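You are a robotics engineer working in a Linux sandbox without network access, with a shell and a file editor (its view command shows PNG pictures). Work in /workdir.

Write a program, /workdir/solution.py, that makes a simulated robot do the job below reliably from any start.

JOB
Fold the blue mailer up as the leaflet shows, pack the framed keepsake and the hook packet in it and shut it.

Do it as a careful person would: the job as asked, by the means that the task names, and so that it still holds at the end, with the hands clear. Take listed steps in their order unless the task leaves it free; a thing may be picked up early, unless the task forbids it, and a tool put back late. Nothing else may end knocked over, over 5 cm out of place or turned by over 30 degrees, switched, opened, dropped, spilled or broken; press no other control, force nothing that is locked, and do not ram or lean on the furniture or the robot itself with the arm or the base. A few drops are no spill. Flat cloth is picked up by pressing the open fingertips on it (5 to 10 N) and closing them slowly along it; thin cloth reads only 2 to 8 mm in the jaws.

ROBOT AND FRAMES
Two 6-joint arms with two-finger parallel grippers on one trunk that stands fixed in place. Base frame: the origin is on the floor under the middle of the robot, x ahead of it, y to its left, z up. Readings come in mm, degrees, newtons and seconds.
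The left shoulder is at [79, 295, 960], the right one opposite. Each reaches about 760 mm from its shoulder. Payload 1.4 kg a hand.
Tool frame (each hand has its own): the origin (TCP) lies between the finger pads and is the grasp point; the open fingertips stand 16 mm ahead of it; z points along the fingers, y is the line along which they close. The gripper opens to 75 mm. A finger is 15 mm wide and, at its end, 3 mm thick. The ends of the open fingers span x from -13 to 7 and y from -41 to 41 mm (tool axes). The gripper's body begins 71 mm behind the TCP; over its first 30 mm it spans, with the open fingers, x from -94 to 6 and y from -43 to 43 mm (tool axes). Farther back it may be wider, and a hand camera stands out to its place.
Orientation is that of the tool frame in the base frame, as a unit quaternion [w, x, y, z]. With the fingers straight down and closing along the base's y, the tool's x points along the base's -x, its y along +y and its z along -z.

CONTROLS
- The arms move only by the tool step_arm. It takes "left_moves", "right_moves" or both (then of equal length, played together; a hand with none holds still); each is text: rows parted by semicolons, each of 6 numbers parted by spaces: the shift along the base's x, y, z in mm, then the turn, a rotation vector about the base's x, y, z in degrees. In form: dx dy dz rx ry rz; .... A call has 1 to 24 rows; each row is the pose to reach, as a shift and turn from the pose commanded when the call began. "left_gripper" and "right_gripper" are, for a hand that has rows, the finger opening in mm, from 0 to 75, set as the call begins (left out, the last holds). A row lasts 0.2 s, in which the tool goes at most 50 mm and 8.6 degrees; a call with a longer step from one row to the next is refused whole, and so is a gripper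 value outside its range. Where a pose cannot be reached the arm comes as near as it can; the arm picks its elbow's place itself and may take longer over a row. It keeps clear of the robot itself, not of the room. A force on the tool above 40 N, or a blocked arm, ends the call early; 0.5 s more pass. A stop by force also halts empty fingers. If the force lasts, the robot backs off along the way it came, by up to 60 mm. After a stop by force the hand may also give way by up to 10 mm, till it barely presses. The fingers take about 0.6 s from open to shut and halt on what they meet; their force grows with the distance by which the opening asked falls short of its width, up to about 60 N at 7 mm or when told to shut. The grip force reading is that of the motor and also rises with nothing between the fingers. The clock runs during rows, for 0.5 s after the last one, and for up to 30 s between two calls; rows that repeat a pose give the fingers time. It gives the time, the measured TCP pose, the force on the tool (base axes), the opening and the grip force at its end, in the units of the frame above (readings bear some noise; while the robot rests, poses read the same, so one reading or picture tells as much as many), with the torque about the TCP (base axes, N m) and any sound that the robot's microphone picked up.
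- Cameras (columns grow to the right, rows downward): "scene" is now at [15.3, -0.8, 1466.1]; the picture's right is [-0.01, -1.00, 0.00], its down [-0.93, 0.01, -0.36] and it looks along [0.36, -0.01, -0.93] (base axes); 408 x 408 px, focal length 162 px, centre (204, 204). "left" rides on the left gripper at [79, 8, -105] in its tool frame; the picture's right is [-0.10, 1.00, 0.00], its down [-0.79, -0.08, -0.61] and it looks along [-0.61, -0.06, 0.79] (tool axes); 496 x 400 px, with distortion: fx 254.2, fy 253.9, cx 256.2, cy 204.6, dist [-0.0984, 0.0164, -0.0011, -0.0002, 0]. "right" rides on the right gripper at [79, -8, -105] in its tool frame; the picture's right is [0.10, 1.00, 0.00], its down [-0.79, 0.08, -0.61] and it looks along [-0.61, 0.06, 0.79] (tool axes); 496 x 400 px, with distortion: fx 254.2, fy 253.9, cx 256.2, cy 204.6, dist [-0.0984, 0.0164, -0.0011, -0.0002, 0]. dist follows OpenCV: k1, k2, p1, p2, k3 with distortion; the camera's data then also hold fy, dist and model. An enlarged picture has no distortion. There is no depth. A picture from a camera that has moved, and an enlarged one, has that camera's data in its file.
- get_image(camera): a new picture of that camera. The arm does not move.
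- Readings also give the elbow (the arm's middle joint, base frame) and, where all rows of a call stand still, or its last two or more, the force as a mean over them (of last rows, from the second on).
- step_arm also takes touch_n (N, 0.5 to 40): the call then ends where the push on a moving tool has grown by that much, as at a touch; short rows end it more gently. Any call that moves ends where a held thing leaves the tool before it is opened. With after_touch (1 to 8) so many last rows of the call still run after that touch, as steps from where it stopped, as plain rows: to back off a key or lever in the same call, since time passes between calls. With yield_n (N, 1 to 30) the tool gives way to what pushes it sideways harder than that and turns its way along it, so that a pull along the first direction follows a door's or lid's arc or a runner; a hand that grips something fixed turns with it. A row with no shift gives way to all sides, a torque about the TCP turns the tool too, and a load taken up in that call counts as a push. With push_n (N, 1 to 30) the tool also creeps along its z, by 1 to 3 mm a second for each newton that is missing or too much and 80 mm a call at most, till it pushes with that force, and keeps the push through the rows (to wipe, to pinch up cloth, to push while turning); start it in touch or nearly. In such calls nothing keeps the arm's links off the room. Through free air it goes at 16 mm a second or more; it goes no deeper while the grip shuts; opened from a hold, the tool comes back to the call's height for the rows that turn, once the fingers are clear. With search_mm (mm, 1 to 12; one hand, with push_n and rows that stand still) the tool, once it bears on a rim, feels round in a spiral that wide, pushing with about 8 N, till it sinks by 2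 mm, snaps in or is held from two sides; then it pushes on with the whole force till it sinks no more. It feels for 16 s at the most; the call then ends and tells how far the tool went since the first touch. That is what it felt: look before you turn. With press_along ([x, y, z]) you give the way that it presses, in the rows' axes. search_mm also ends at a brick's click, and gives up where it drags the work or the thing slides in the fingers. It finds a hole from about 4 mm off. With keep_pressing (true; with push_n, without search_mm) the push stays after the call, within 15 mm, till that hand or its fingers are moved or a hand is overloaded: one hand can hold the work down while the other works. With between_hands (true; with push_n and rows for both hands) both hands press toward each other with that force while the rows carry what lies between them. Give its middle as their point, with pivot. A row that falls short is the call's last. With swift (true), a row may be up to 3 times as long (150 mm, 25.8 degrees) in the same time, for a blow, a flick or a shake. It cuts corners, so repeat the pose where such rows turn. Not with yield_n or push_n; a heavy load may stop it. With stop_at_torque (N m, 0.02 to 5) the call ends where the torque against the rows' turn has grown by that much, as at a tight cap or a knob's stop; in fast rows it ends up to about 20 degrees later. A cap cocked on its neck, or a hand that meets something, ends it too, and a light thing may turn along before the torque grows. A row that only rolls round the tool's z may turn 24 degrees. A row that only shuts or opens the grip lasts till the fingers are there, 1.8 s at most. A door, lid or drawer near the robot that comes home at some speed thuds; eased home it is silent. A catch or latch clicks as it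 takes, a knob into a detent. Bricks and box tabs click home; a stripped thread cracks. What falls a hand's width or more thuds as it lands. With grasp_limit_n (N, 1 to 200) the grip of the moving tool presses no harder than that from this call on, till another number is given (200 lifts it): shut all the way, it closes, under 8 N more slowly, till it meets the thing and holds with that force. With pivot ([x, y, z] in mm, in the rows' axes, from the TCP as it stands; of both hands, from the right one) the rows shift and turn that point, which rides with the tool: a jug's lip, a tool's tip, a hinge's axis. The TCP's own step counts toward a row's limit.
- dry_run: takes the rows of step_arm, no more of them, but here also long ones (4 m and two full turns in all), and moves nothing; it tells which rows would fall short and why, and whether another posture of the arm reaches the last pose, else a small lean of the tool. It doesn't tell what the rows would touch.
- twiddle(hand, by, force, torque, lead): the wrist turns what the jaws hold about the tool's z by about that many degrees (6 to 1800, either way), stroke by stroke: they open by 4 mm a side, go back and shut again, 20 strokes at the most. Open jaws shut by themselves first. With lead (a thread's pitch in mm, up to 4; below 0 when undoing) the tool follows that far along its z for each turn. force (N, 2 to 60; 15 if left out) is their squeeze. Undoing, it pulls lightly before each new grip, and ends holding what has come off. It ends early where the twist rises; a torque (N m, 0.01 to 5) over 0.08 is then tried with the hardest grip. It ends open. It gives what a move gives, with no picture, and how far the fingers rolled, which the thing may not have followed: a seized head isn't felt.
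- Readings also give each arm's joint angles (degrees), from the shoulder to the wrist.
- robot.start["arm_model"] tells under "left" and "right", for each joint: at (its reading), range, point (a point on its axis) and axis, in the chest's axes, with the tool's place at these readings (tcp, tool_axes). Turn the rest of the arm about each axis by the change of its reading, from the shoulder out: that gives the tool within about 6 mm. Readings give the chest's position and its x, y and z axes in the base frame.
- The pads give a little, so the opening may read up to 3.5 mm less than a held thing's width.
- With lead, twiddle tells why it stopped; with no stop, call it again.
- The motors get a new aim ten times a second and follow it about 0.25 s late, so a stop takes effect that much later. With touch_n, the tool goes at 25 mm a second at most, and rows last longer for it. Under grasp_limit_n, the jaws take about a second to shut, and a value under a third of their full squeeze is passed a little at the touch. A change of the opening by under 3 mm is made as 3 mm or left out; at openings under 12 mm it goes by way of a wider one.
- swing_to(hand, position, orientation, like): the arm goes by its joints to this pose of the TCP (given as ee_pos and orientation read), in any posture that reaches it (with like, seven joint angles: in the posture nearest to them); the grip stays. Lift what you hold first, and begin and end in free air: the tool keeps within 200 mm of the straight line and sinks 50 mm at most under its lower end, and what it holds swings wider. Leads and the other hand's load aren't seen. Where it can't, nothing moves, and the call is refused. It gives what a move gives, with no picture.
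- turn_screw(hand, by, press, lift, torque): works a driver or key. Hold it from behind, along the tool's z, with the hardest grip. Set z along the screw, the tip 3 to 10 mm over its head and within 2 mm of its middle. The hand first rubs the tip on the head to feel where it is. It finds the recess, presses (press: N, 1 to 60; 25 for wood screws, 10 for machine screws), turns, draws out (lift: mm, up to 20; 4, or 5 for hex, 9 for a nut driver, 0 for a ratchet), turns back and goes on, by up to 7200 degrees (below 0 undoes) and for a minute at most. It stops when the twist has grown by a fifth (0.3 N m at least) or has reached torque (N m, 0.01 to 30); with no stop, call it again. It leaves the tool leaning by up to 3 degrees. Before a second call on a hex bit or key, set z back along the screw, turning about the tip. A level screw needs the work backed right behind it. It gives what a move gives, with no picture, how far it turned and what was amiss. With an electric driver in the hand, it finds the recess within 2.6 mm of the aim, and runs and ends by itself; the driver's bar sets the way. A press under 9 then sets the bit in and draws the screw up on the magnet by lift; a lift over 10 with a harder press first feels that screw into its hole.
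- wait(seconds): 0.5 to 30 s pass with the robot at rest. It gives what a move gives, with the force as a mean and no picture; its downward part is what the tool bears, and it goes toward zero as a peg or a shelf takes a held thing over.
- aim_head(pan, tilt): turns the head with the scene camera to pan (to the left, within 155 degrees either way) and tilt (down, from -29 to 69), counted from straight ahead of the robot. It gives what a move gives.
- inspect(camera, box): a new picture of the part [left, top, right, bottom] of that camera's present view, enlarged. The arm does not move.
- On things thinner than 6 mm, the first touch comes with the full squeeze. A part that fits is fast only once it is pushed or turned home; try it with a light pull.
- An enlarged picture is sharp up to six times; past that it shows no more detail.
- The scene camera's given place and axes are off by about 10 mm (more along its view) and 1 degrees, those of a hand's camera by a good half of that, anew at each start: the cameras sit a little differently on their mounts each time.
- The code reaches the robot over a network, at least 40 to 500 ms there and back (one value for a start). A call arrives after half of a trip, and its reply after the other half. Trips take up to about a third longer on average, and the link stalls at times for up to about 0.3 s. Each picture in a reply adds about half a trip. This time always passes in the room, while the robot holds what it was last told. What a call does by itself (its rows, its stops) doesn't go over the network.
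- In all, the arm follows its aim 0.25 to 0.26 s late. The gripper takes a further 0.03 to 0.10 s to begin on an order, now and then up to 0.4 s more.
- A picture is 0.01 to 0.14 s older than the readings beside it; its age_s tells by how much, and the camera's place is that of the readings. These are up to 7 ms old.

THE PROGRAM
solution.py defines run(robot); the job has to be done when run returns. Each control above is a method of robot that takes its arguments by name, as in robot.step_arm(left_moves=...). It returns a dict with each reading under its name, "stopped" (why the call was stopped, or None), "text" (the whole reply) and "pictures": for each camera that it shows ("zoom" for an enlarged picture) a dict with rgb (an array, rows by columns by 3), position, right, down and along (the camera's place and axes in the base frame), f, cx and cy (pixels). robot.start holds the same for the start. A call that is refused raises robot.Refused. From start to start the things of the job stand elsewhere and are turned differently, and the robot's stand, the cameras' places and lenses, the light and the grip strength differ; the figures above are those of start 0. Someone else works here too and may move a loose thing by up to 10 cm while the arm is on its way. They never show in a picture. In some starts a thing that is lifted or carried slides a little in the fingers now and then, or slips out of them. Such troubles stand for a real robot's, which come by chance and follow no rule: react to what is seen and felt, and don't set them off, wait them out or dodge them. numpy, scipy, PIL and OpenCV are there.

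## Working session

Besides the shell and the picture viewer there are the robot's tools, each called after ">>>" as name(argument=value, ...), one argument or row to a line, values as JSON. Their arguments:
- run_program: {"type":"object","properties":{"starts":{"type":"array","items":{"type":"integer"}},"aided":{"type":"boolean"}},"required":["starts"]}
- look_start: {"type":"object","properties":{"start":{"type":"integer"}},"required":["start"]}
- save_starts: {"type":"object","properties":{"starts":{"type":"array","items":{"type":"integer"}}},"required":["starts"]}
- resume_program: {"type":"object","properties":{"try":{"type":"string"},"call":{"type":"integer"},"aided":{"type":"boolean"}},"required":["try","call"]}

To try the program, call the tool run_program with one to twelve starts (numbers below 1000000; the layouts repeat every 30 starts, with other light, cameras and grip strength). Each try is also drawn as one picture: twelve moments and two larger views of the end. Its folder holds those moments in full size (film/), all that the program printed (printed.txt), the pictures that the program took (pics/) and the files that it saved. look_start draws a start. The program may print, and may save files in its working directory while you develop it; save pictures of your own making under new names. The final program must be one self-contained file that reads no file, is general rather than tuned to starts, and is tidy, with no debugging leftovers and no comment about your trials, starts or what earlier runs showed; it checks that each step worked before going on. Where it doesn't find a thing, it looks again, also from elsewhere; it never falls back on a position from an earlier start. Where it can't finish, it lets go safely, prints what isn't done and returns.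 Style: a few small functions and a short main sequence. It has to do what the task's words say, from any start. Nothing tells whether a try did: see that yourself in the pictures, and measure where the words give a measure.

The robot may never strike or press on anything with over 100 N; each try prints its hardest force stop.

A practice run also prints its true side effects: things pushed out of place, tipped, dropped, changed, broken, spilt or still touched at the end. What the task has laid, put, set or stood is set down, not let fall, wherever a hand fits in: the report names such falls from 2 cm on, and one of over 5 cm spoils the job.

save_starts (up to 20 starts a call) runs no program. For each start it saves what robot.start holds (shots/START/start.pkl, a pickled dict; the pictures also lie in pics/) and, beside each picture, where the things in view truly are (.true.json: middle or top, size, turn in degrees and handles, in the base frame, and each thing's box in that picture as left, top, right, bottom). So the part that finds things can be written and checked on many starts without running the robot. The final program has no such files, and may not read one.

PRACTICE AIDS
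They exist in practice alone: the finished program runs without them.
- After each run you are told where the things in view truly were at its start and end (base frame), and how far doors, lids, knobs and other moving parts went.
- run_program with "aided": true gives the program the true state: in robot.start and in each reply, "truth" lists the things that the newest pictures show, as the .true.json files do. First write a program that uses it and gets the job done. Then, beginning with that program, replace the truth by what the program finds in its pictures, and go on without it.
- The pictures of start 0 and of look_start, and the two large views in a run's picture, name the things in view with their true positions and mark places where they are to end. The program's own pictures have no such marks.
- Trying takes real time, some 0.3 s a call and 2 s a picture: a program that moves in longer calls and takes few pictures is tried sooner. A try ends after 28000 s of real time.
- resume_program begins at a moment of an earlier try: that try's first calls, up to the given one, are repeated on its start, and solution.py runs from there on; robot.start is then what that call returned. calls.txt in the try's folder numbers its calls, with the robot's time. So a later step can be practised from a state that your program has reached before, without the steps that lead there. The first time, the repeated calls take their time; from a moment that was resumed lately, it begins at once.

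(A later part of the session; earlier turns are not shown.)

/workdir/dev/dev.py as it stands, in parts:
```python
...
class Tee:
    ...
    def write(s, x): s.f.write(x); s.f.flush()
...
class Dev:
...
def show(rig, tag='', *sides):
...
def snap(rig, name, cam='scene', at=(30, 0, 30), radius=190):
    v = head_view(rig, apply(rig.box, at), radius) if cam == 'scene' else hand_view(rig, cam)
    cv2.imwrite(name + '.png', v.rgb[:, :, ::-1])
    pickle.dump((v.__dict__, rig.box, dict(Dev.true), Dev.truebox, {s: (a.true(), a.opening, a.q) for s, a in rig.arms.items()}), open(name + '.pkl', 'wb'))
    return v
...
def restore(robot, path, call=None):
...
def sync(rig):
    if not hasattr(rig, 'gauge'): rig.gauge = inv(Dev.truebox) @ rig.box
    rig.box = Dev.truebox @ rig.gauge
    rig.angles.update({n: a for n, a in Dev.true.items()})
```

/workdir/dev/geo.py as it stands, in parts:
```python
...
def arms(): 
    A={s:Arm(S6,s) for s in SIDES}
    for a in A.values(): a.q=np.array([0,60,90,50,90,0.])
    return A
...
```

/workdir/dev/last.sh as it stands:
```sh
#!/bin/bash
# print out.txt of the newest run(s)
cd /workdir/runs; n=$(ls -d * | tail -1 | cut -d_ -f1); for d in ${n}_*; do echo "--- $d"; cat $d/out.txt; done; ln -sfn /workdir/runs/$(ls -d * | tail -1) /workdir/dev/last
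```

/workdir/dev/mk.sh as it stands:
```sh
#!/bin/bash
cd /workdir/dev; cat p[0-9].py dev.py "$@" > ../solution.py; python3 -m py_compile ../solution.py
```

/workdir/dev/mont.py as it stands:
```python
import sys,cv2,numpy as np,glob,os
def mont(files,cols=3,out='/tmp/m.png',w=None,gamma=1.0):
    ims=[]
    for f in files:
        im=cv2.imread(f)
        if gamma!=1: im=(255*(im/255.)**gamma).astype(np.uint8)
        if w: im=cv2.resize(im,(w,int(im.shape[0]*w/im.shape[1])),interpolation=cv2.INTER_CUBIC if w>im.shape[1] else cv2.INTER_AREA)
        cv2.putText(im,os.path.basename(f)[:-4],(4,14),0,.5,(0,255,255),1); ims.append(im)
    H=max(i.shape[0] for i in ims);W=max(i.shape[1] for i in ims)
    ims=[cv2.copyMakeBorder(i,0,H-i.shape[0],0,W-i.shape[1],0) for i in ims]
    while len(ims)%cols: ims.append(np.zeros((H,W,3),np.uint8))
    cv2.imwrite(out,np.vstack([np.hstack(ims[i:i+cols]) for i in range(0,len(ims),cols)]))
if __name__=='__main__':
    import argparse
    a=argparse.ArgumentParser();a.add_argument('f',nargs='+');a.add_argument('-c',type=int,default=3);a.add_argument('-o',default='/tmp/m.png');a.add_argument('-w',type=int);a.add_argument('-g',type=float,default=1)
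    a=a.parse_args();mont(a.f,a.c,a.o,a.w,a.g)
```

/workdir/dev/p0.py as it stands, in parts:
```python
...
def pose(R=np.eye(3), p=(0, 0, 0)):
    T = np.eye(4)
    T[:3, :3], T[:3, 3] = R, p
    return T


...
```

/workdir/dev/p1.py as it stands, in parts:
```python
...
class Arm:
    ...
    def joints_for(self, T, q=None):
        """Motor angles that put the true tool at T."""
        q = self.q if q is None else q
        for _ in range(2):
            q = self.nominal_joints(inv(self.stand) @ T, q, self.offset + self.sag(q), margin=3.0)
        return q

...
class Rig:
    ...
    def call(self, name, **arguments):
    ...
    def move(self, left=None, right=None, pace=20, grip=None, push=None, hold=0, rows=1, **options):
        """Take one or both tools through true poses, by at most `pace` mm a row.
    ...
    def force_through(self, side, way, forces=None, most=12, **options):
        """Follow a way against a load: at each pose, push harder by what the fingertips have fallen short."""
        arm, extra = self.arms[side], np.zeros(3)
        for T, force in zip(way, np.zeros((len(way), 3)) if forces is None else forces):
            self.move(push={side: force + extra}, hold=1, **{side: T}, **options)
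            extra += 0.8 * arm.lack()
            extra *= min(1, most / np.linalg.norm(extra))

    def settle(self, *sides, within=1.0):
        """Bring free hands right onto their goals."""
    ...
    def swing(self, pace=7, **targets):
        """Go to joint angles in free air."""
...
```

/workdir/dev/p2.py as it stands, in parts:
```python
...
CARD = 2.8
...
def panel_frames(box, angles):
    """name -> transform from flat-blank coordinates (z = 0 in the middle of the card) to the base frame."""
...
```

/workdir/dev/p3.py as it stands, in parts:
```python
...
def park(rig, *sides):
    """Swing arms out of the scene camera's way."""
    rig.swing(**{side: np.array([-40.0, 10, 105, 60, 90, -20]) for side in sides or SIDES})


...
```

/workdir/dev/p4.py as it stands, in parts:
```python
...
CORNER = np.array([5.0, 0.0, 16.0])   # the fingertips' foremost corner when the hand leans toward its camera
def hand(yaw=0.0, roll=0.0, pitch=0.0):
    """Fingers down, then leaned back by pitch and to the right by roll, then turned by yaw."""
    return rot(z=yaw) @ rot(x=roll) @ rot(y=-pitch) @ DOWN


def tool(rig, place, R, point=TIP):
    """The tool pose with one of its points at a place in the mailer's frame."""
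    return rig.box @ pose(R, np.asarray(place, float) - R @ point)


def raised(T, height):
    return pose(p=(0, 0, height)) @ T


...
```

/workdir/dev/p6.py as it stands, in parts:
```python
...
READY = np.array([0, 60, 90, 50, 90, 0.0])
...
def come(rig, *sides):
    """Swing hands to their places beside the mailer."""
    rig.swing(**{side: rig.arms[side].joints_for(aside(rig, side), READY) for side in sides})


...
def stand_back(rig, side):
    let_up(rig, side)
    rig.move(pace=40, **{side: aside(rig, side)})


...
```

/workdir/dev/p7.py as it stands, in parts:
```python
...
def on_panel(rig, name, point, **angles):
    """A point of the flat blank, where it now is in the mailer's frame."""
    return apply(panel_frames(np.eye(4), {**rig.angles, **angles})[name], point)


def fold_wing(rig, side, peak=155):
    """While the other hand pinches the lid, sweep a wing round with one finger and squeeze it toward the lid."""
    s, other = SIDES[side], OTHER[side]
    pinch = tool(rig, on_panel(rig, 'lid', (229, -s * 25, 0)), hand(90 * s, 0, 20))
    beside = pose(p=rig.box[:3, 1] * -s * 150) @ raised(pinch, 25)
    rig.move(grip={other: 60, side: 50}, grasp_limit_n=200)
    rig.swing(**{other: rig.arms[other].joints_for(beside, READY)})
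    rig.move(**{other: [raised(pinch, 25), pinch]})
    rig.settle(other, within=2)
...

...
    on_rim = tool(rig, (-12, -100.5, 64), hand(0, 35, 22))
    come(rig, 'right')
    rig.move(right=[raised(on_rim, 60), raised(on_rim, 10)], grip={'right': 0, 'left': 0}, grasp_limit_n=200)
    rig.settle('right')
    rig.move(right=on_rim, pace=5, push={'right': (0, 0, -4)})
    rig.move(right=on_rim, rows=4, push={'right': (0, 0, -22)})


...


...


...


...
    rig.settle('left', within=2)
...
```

```bash
cd /workdir/dev; ./last.sh | cut -c1-220;  python3 mont.py last/s0.png last/s1.png last/s2.png last/s3.png -c 2 -w 550 -g 0.7
```

```text
--- 032_start6
   STOP 253 stopped in row 3 (left hand): the held thing left the tool; the commanded pose is now the measured one
   NOTE 272 heard: click, click
left side True
#274  | F=89 B=89 lfe=90 lbe=90? lo=90 lr=81? li=98 rfe=90 rbe=90 ro=90 rr=80 ri=99
#279  | F=89? B=89? lfe=90 lbe=90 lo=90 lr=81 li=98 rfe=90? rbe=90? ro=90? rr=80? ri=99?
checkpoint 279
#287 gripped |  | r [   4.  -400.1   13.4] e[1.2 0.  1.4] F[ 0 -1  3] o58
#295 down |  | r [ 3.  35.   9.4] e[-1.   3.   2.6] F[ 0 -1  2] o58
[12.5 25.3 11. ] 91.0
#306 gripped |  | r [  75.2 -324.9   11.6] e[-0.4  0.1 -0.4] F[-1 -1  2] o48
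#314 down |  | r [  2.  -38.6   8.2] e[-0.   0.4  1.4] F[0 0 2] o43
[  0.5 -46.1  11. ] 179.0
#318  | F=89? B=89? lfe=90 lbe=90 lo=90 lr=81 li=98 rfe=90? rbe=90? ro=90? rr=80? ri=99?
checkpoint 318
#319 . |  | r [ -81.3 -567.7  175.1] e[-0.2 -0.6 -0.2] F[0 0 2] o50
#321 . |  | r [ -80.6 -568.   174.4] e[ 0.4 -1.  -0.8] F[1 1 2] o50
#323 . |  | r [ -80.5 -568.   174.4] e[ 0.5 -1.  -0.8] F[1 1 2] o50
#324 . |  | r [ -80.6 -568.   174.4] e[ 0.4 -1.  -0.8] F[ 1 -1  2] o50
#325 . |  | r [ -80.5 -568.   174.4] e[ 0.5 -1.  -0.8] F[ 1 -1  2] o50
#326 . |  | r [ -80.6 -568.   174.4] e[ 0.4 -1.  -0.8] F[0 1 2] o50
#328 . |  | r [  62.5 -136.5  126.4] e[-1.   0.4  1. ] F[ 0 -1  2] o50
#329 . | d(-2 5 0) rw=74 | r [  7.4 -94.2 125.2] e[10.7 -4.8 -1.1] F[-4 -6  2] o50 p[0 2 0]
#330 . | d(-2 5 0) rw=105 | r [  9.8 -80.  123. ] e[ 3.1 -4.5 -3.2] F[-6 -5  1] o39 p[0 2 0]
#331 . | d(-2 5 0) rw=129 | r [ 17.2 -69.3 124.8] e[ 0.8 -2.7 -1.3] F[-6 -5  0] o33 p[0 2 0]
#332 . | d(-2 5 0) rw=142 | r [ 23.7 -60.4 124.3] e[-5.5 -0.8 -1.7] F[-6 -4  0] o24 p[0 2 0]
#333 held | d(-2 5 0)  | r [ 24.2 -60.1 124.5] e[-5.  -0.5 -1.5] F[-6 -4  0] o24 p[0 2 0] | l [ 61.6  29.3 167.8] e[-2.2  4.3 -1.1] F[ 4 -1  3] o2
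#334 . | d(11 4 1) rw=86 | r [  -8.9 -106.8  126.4] e[ 1.9 -2.8  0.1] F[ 5  3 -2] o62
#335 . | d(11 4 1)  | r [  -7.6 -196.2  126. ] e[ 3.2 -2.3 -0.3] F[-5  1  0] o62
#336 . | d(11 4 1)  | r [  -9.6 -196.3  125.8] e[ 1.2 -2.3 -0.5] F[-5  2  1] o62
#337 . | d(11 4 1)  | r [  -9.6 -196.3  125.8] e[ 1.2 -2.3 -0.5] F[-5  1  1] o62
#339  | F=89? B=90? lfe=90 lbe=90 lo=90 lr=81 li=98 rfe=90? rbe=90? ro=90? rr=80? ri=99? rw=86?
#354 held | d(3 -2 0) T=2 lw=140 | l [ 23.1  61.6 122.2] e[-4.1  2.  -3.4] F[-7  0  0] o24 p[ 0 -2  0] | r [ 61.5 -28.8 166.2] e[ 0.5 -3.8 -2.7] F[-3 -3  1] o2
#361  | F=89? B=90? lfe=90 lbe=90 lo=90 lr=81 li=98 lw=84 rfe=90? rbe=90? ro=90? rr=80? ri=99? rw=86?
checkpoint 361
#363 . |  | l [-150.   422.8  166.3] e[ 2.2 -0.9 -2.8] F[4 3 1] o0
#365 . |  | l [-150.   422.8  166.3] e[ 2.2 -0.9 -2.8] F[4 3 1] o0
#366 . |  | l [-150.   422.8  166.3] e[ 2.2 -0.9 -2.8] F[4 3 1] o0
#367 . |  | l [-150.   422.8  166.3] e[ 2.2 -0.9 -2.8] F[5 3 1] o0
#368 . |  | l [-150.   422.8  166.3] e[ 2.2 -0.9 -2.8] F[4 3 1] o0
#369 . |  | l [-150.   422.8  166.3] e[ 2.2 -0.9 -2.8] F[4 3 2] o0
#371 . |  | l [ 92.1   0.9 208.7] e[-3.8  0.9 -1.1] F[-7  4 -2] o0
#372 . | B=91 L=51 T=4 lw=88 rw=89 | l [-47.2  -1.6 151.2] e[12.6 -1.6  4.5] F[ 6 -3  1] o0
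#373 . | L=83 | l [-75.6  -4.8  79.2] e[ 9.8 -4.8  6.8] F[1 1 4] o0
#374 . | L=88 | l [-75.3  -3.6  65.6] e[ 5.5 -3.6  5.8] F[1 0 7] o0
#375 . | L=84 | l [-71.5  -2.8  77.6] e[-3.2 -2.8 -4.3] F[ 2 -3  0] o0
#376 . | L=71 T=2 | l [-46.4  -2.3 103.8] e[ 2.1 -2.3 -2.5] F[ 4 -5 -1] o0
#377 . | L=76 | l [-48.9  -2.5  92.2] e[ 4.6 -2.5  3.8] F[0 1 4] o0
#378 . | d(0 2 0) L=88 | l [-49.4  -4.3  68.6] e[ 9.  -4.3  6.6] F[0 1 4] o0
#379 . | d(0 2 0) L=66 | l [-71.9  -3.7 124.7] e[ 6.4 -3.7  3.4] F[ 1  1 -3] o0
#380 . | d(0 2 0) L=85 | l [-30.3  -7.   72.2] e[ 7.2 -3.8  5.7] F[0 1 3] o0
#381 . | d(0 2 0) L=88 | l [-33.5  -4.9  64.5] e[ 3.9 -1.7 -2. ] F[ 1  1 14] o0 p[  0   0 -12]
#382 pressed | d(0 2 0)  | l [-33.5  -4.7  64.3] e[ 3.9 -1.5 -2.2] F[ 1  1 15] o0 p[  0   0 -12]
#383 . | d(0 2 0) L=59 | l [-32.9  -2.7 122.4] e[ 4.5  0.4 -4.1] F[ 1  1 -3] o0
#384 . | d(1 3 0)  | l [-33.7  -2.2 122.2] e[ 3.6  1.  -4.3] F[-1  0 -3] o0
#385 . | d(1 3 0)  | l [-33.7  -2.2 122.2] e[ 3.6  1.  -4.3] F[ 0  1 -3] o0
#386 . | d(1 3 0)  | l [-33.8  -2.1 122.2] e[ 3.6  1.1 -4.3] F[-1  0 -3] o0
#388  | d(1 3 0) F=90? B=91? L=60? lfe=90 lbe=90 lo=90 lr=81 li=98 lw=88 rfe=90? rbe=90? ro=90? rr=80? ri=99? rw=88?
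real 437 s
```

View /tmp/m.png

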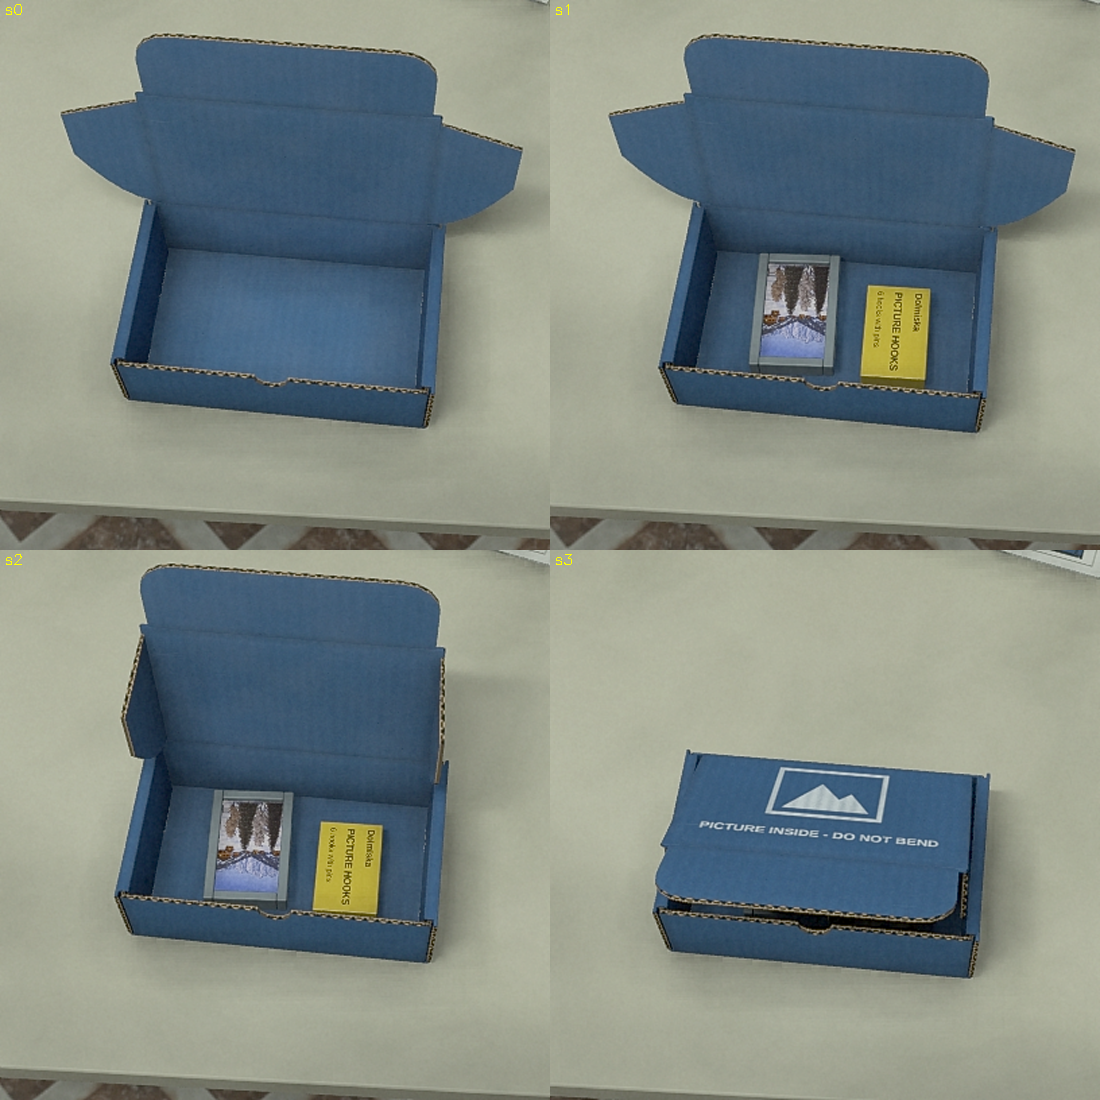

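```bash
cd /workdir/dev; python3 - <<'EOF'
s=open('p7.py').read()
i=s.index("def close_lid")
s=s[:i]+'''def hold_rim(rig):
    """Pin the mailer by the top of its right wall."""
    on_rim = tool(rig, (-12, -100.5, 64), hand(0, 35, 22))
    come(rig, 'right')
    rig.move(right=[raised(on_rim, 60), raised(on_rim, 10)], grip={'right': 0, 'left': 0}, grasp_limit_n=200)
    rig.settle('right')
    rig.move(right=on_rim, pace=5, push={'right': (0, 0, -4)})
    rig.move(right=on_rim, rows=4, push={'right': (0, 0, -22)})


def on_tuck(rig, lid, tuck, reach, off=0):
    """The left hand's pose with its shut fingers against the tuck flap's outer face, `reach` mm from the crease."""
    place = on_panel(rig, 'tuck', (242.5 + reach, 0, -3 - off), lid=lid, tuck=tuck)
    corner = (np.interp(lid + tuck, [110, 140], [5, -7]), 0, 16)
    return tool(rig, place, hand(-35, 0, np.interp(tuck, [45, 105], [28, 50])), corner)


def bend_tuck(rig, stages, reach, forces):
    """Push the tuck flap through (lid, tuck) angles, with forces square to its face."""
    normals = [panel_frames(rig.box, {**rig.angles, 'lid': lid, 'tuck': tuck})['tuck'][:3, 2] for lid, tuck in stages]
    rig.force_through('left', [on_tuck(rig, *stage, reach) for stage in stages], np.c_[forces] * normals, most=6, pace=10)


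def crease_tuck(rig):
    """Lower the lid and bend the tuck flap down over the front wall, so that both creases keep a set."""
    behind = on_tuck(rig, 0, 0, 36, 30)
    rig.swing(left=rig.arms['left'].joints_for(pose(p=rig.box[:3, 1] * 170) @ raised(behind, 20), READY))
    rig.move(left=behind)
    rig.move(left=[on_tuck(rig, *stage, 40) for stage in ((0, 0), (20, 3), (40, 7), (60, 10))], pace=12)
    bend_tuck(rig, [(75, 12), (86, 14), (87, 30), (86, 48), (83, 64), (78, 78), (75, 84), (75, 84)], 43, [1.5, 2, 2.5, 3, 3.5, 4, 4, 4])
    rig.call('wait', seconds=6); show(rig, 'held', 'left')
    rig.move(left=[on_tuck(rig, *stage, 43, off) for stage, off in (((70, 60), 0), ((58, 45), 5), ((50, 35), 30))])


def tuck_in(rig):
    """Bend the tuck flap in behind the front wall and lower the lid until the flap is caught."""
    lid, tuck = rig.angles['lid'], rig.angles['tuck']
    rig.move(left=[on_tuck(rig, lid, tuck, 35, 30), on_tuck(rig, lid, tuck, 35, 8)])
    rig.settle('left', within=2)
    bend_tuck(rig, [(lid, tuck + 8), (56, 68), (53, 84), (50, 100), (50, 112), (50, 114), (58, 114), (66, 112), (72, 109), (74, 108)],
              35, [1, 2, 3, 3.5, 4, 4, 4, 4, 4, 4])
    rig.move(left=[on_tuck(rig, 72, 100, 32, 12), raised(on_tuck(rig, 72, 100, 32, 20), 60)])


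def press_lid(rig):
    def on_lid(lid, off=0):
        return tool(rig, on_panel(rig, 'lid', (226, 0, -CARD / 2 - off), lid=lid), hand(-35, 0, 25), CORNER)

    rig.move(left=[on_lid(68, 25), on_lid(78), on_lid(90)], pace=8)
    rig.move(left=on_lid(90), push={'left': (0, 0, -12)}, rows=3)
    rig.call('wait', seconds=12); show(rig, 'pressed', 'left')
    rig.move(left=on_lid(90, 60))
'''
s=s.replace("peak=150","peak=155")
open('p7.py','w').write(s)
EOF
cat > e23.py <<'EOF'
def main(robot):
    rig=restore(robot,'032_start6',361); sync(rig); Dev.shown=dict(Dev.true)
    hold_rim(rig); Dev.trace=('left',); crease_tuck(rig); rig.call('wait',seconds=1); sync(rig); print('checkpoint',Dev.n, rig.angles['lid'], rig.angles['tuck'])
    tuck_in(rig); print('checkpoint',Dev.n); press_lid(rig); Dev.trace=(); stand_back(rig,'right'); park(rig); rig.call('wait',seconds=10); snap(rig,'s3'); show(rig)
EOF
./mk.sh e23.py
```

```text
(no output)
```

>>> resume_program(
  try="032_start6",
  call=361,
  aided=true,
)

```text
start 6: the program ran to its end; ended at 840 s after 45 calls; force stops 0; side effects: none; picture: runs/033_start6/film.png
truly, at the start (base frame, mm): blue mailer middle [372.0, 51.0, 741.0], turned -91.0 degrees; framed keepsake middle [372.0, -333.0, 754.0], turned 138.0 degrees; blue mailer inside top [376.0, 51.0, 743.0], turned -91.0 degrees; hook packet middle [447.0, -260.0, 754.0], turned 129.0 degrees; goods board middle [404.0, -302.0, 743.0], turned 134.0 degrees; blue mailer right inner wall middle [369.0, -150.0, 741.0], turned to 0.0 degrees (shut 90.0, open 0.0); blue mailer front wall middle [280.0, 52.0, 741.0], turned to 0.0 degrees (shut 90.0, open 0.0); blue mailer right wall top middle [370.0, -117.0, 741.0], turned to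 0.0 degrees (shut 90.0, open 0.0); blue mailer left front ear middle [283.0, 179.0, 741.0], turned to -0.0 degrees (shut 90.0, open 0.0); blue mailer right outer wall middle [370.0, -83.0, 741.0], turned to 0.0 degrees (shut 90.0, open 0.0); blue mailer right front ear middle [280.0, -75.0, 741.0], turned to -0.0 degrees (shut 90.0, open 0.0); blue mailer left outer wall middle [373.0, 185.0, 741.0], turned to 0.0 degrees (shut 90.0, open 0.0); blue mailer right back ear middle [461.0, -78.0, 741.0], turned to 0.0 degrees (shut 90.0, open 0.0); blue mailer left wall top middle [374.0, 219.0, 741.0], turned to 0.0 degrees (shut 90.0, open 0.0); blue mailer back wall middle [464.0, 50.0, 741.0], turned to -0.0 degrees (shut 90.0, open 0.0); blue mailer left inner wall middle [374.0, 252.0, 741.0], turned to 0.0 degrees (shut 90.0, open 0.0)
truly, at the end (base frame, mm): blue mailer middle [410.0, 67.0, 741.0], turned -94.0 degrees; framed keepsake middle [420.0, 95.0, 751.0], turned 90.0 degrees; goods board middle [404.0, -302.0, 743.0], turned 134.0 degrees; blue mailer left front ear middle [383.0, 169.0, 770.0], turned to 89.6 degrees (shut 90.0, open 0.0); blue mailer left wall top middle [417.0, 167.0, 803.0], turned to 81.4 degrees (shut 90.0, open 0.0); blue mailer left lid wing middle [412.0, 159.0, 814.0], turned to 88.2 degrees (shut 90.0, open 0.0); blue mailer left outer wall middle [417.0, 170.0, 772.0], turned to 89.6 degrees (shut 90.0, open 0.0); blue mailer left inner wall middle [417.0, 163.0, 774.0], turned to 97.9 degrees (shut 90.0, open 0.0); blue mailer left back ear middle [450.0, 164.0, 770.0], turned to 89.6 degrees (shut 90.0, open 0.0); blue mailer tuck flap middle [341.0, 71.0, 869.0], turned to 17.9 degrees (shut 90.0, open 0.0)
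truly, parts that move: blue mailer right inner wall turns from 90 (shut) to 0 (open) degrees: 0 at the start, 0 to 98.7 on the way, 98.7 at the end; blue mailer front wall turns from 90 (shut) to 0 (open) degrees: 0 at the start, 0 to 91.3 on the way, 90.7 at the end; blue mailer right wall top turns from 90 (shut) to 0 (open) degrees: 0 at the start, 0 to 80.6 on the way, 80.6 at the end; blue mailer left front ear turns from 90 (shut) to 0 (open) degrees: -0 at the start, -0 to 90 on the way, 89.6 at the end; blue mailer right outer wall turns from 90 (shut) to 0 (open) degrees: 0 at the start, 0 to 90.4 on the way, 89.6 at the end; blue mailer right front ear turns from 90 (shut) to 0 (open) degrees: -0 at the start, -0 to 90 on the way, 89.6 at the end; blue mailer left outer wall turns from 90 (shut) to 0 (open) degrees: 0 at the start, 0 to 90.4 on the way, 89.6 at the end; blue mailer right back ear turns from 90 (shut) to 0 (open) degrees: 0 at the start, 0 to 90 on the way, 89.6 at the end
```

```bash
cd /workdir/dev; ./last.sh | cut -c1-200
```

```text
--- 033_start6
#371 . |  | l [ 97.1  -3.4 220.2] e[-2.1 -0.4 -1. ] F[-9  5 -4] o0
#372 . | L=58 T=4 lw=88 rw=89 | l [-66.6  -3.4 142.4] e[ 7.8 -0.3  0.4] F[ 6 -1  0] o0
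#373 . | L=73 | l [-85.9  -3.8 104.2] e[ 6.7 -0.8  2.4] F[2 0 4] o0 p[ 0  0 -1]
#374 . | L=87 | l [-96.4  -1.2  68. ] e[ 0.3  1.8 -1.3] F[1 1 3] o0 p[-1  0 -2]
#375 . | T=14 | l [-95.   -0.5  57.1] e[0.6 1.2 3.5] F[-1  1  9] o0 p[ 0  0 -2]
#376 . | T=35 | l [-89.2  -0.3  45.1] e[ 4.6 -2.1  3.6] F[-3  0 10] o0 p[ 2 -1 -4]
#377 . | F=91 T=43 | l [-85.5  -0.   41.9] e[ 2.  -2.8  2.5] F[-1 -2  6] o0 p[ 2 -1 -4]
#378 . |  | l [-84.5   0.5  41.7] e[-4.7 -2.2 -4. ] F[-1 -3  3] o0 p[ 3 -1 -4]
#379 . |  | l [-83.7   1.   42.3] e[-7.6 -1.5 -8.2] F[-1 -6 -1] o0 p[ 3  0 -2]
#380 . | d(3 1 -1) T=41 | l [-81.4   3.4  45.6] e[-5.3  0.9 -5. ] F[-2 -4 -2] o0 p[2 2 2]
#381 held | d(3 1 -1)  | l [-81.2   3.7  45.7] e[-5.   1.1 -4.9] F[-2 -4 -1] o0 p[2 2 2]
#382 . | d(3 1 -1) L=56 T=22 | l [-62.4  -7.9 180.1] e[ 3.3 -4.8  0.9] F[ 0 -2 -3] o0
checkpoint 383 55.7 21.9
#384 . |  | l [-68.1  -2.2 150. ] e[-0.7  0.8  1. ] F[0 0 3] o0
#386 . |  | l [-72.3  -1.4 134.9] e[-2.2  1.6 -1.5] F[-2  0  3] o0 p[ 0  0 -1]
#387 . | L=70 | l [-69.6  -0.6 105.5] e[ 0.5 -0.4 -5.1] F[ 4 -4 -1] o0 p[ 1  0 -2]
#388 . |  | l [-58.1   0.6 108.1] e[ 6.9 -1.5  2.2] F[ 3 -5 -1] o0 p[1 1 1]
#389 . | L=68 | l [-45.2   1.2 110.2] e[10.3 -1.   5.7] F[ 2 -2  2] o0 p[0 2 3]
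#390 . | L=65 | l [-36.1  -0.2 113.3] e[12.8 -2.4 12.4] F[ 0 -1  4] o0 p[0 2 3]
#391 . | L=68 | l [-38.5  -0.2 108.6] e[ 9.2 -2.4  8.1] F[-1 -1  3] o0 p[-1  2  2]
#392 . | L=77 | l [-44.9   2.7  91.6] e[7.8 0.5 6.2] F[0 0 4] o0 p[-1  2  2]
#393 . | L=86 | l [-49.3   3.   74.2] e[7.3 0.8 4.3] F[0 0 4] o0 p[-1  1  2]
#394 . | L=88 | l [-46.9  -1.6  69.8] e[12.2 -3.8 11.8] F[1 2 6] o0 p[-2  1  2]
#395 . |  | l [-44.9  -5.9  69.2] e[14.8 -8.1 15.2] F[1 1 8] o0 p[-2  1  1]
#396 . | L=63 | l [-79.1   0.7 124. ] e[ 5.1 -1.6 -0.3] F[ 2  1 -4] o0
checkpoint 396
#397 . | L=86 | l [-31.2  -5.9  69.9] e[ 7.3 -2.8  5.2] F[0 1 4] o0
#398 . | T=18 | l [-34.4  -4.2  65.7] e[ 4.1 -1.1  1. ] F[ 3 -1 12] o0 p[  0   0 -12]
#399 pressed |  | l [-34.5  -3.9  65.6] e[ 4.  -0.8  0.9] F[ 2  0 12] o0 p[  0   0 -12]
#400 . | L=58 | l [-33.8  -3.2 126.2] e[ 5.6 -0.1  1.5] F[ 0  0 -2] o0
#406  | d(1 2 0) F=91? B=91? L=58? T=18 lfe=90 lbe=90 lo=90 lr=81 li=98 lw=88 rfe=90? rbe=90? ro=90? rr=81? ri=99? rw=88?
real 147 s
```

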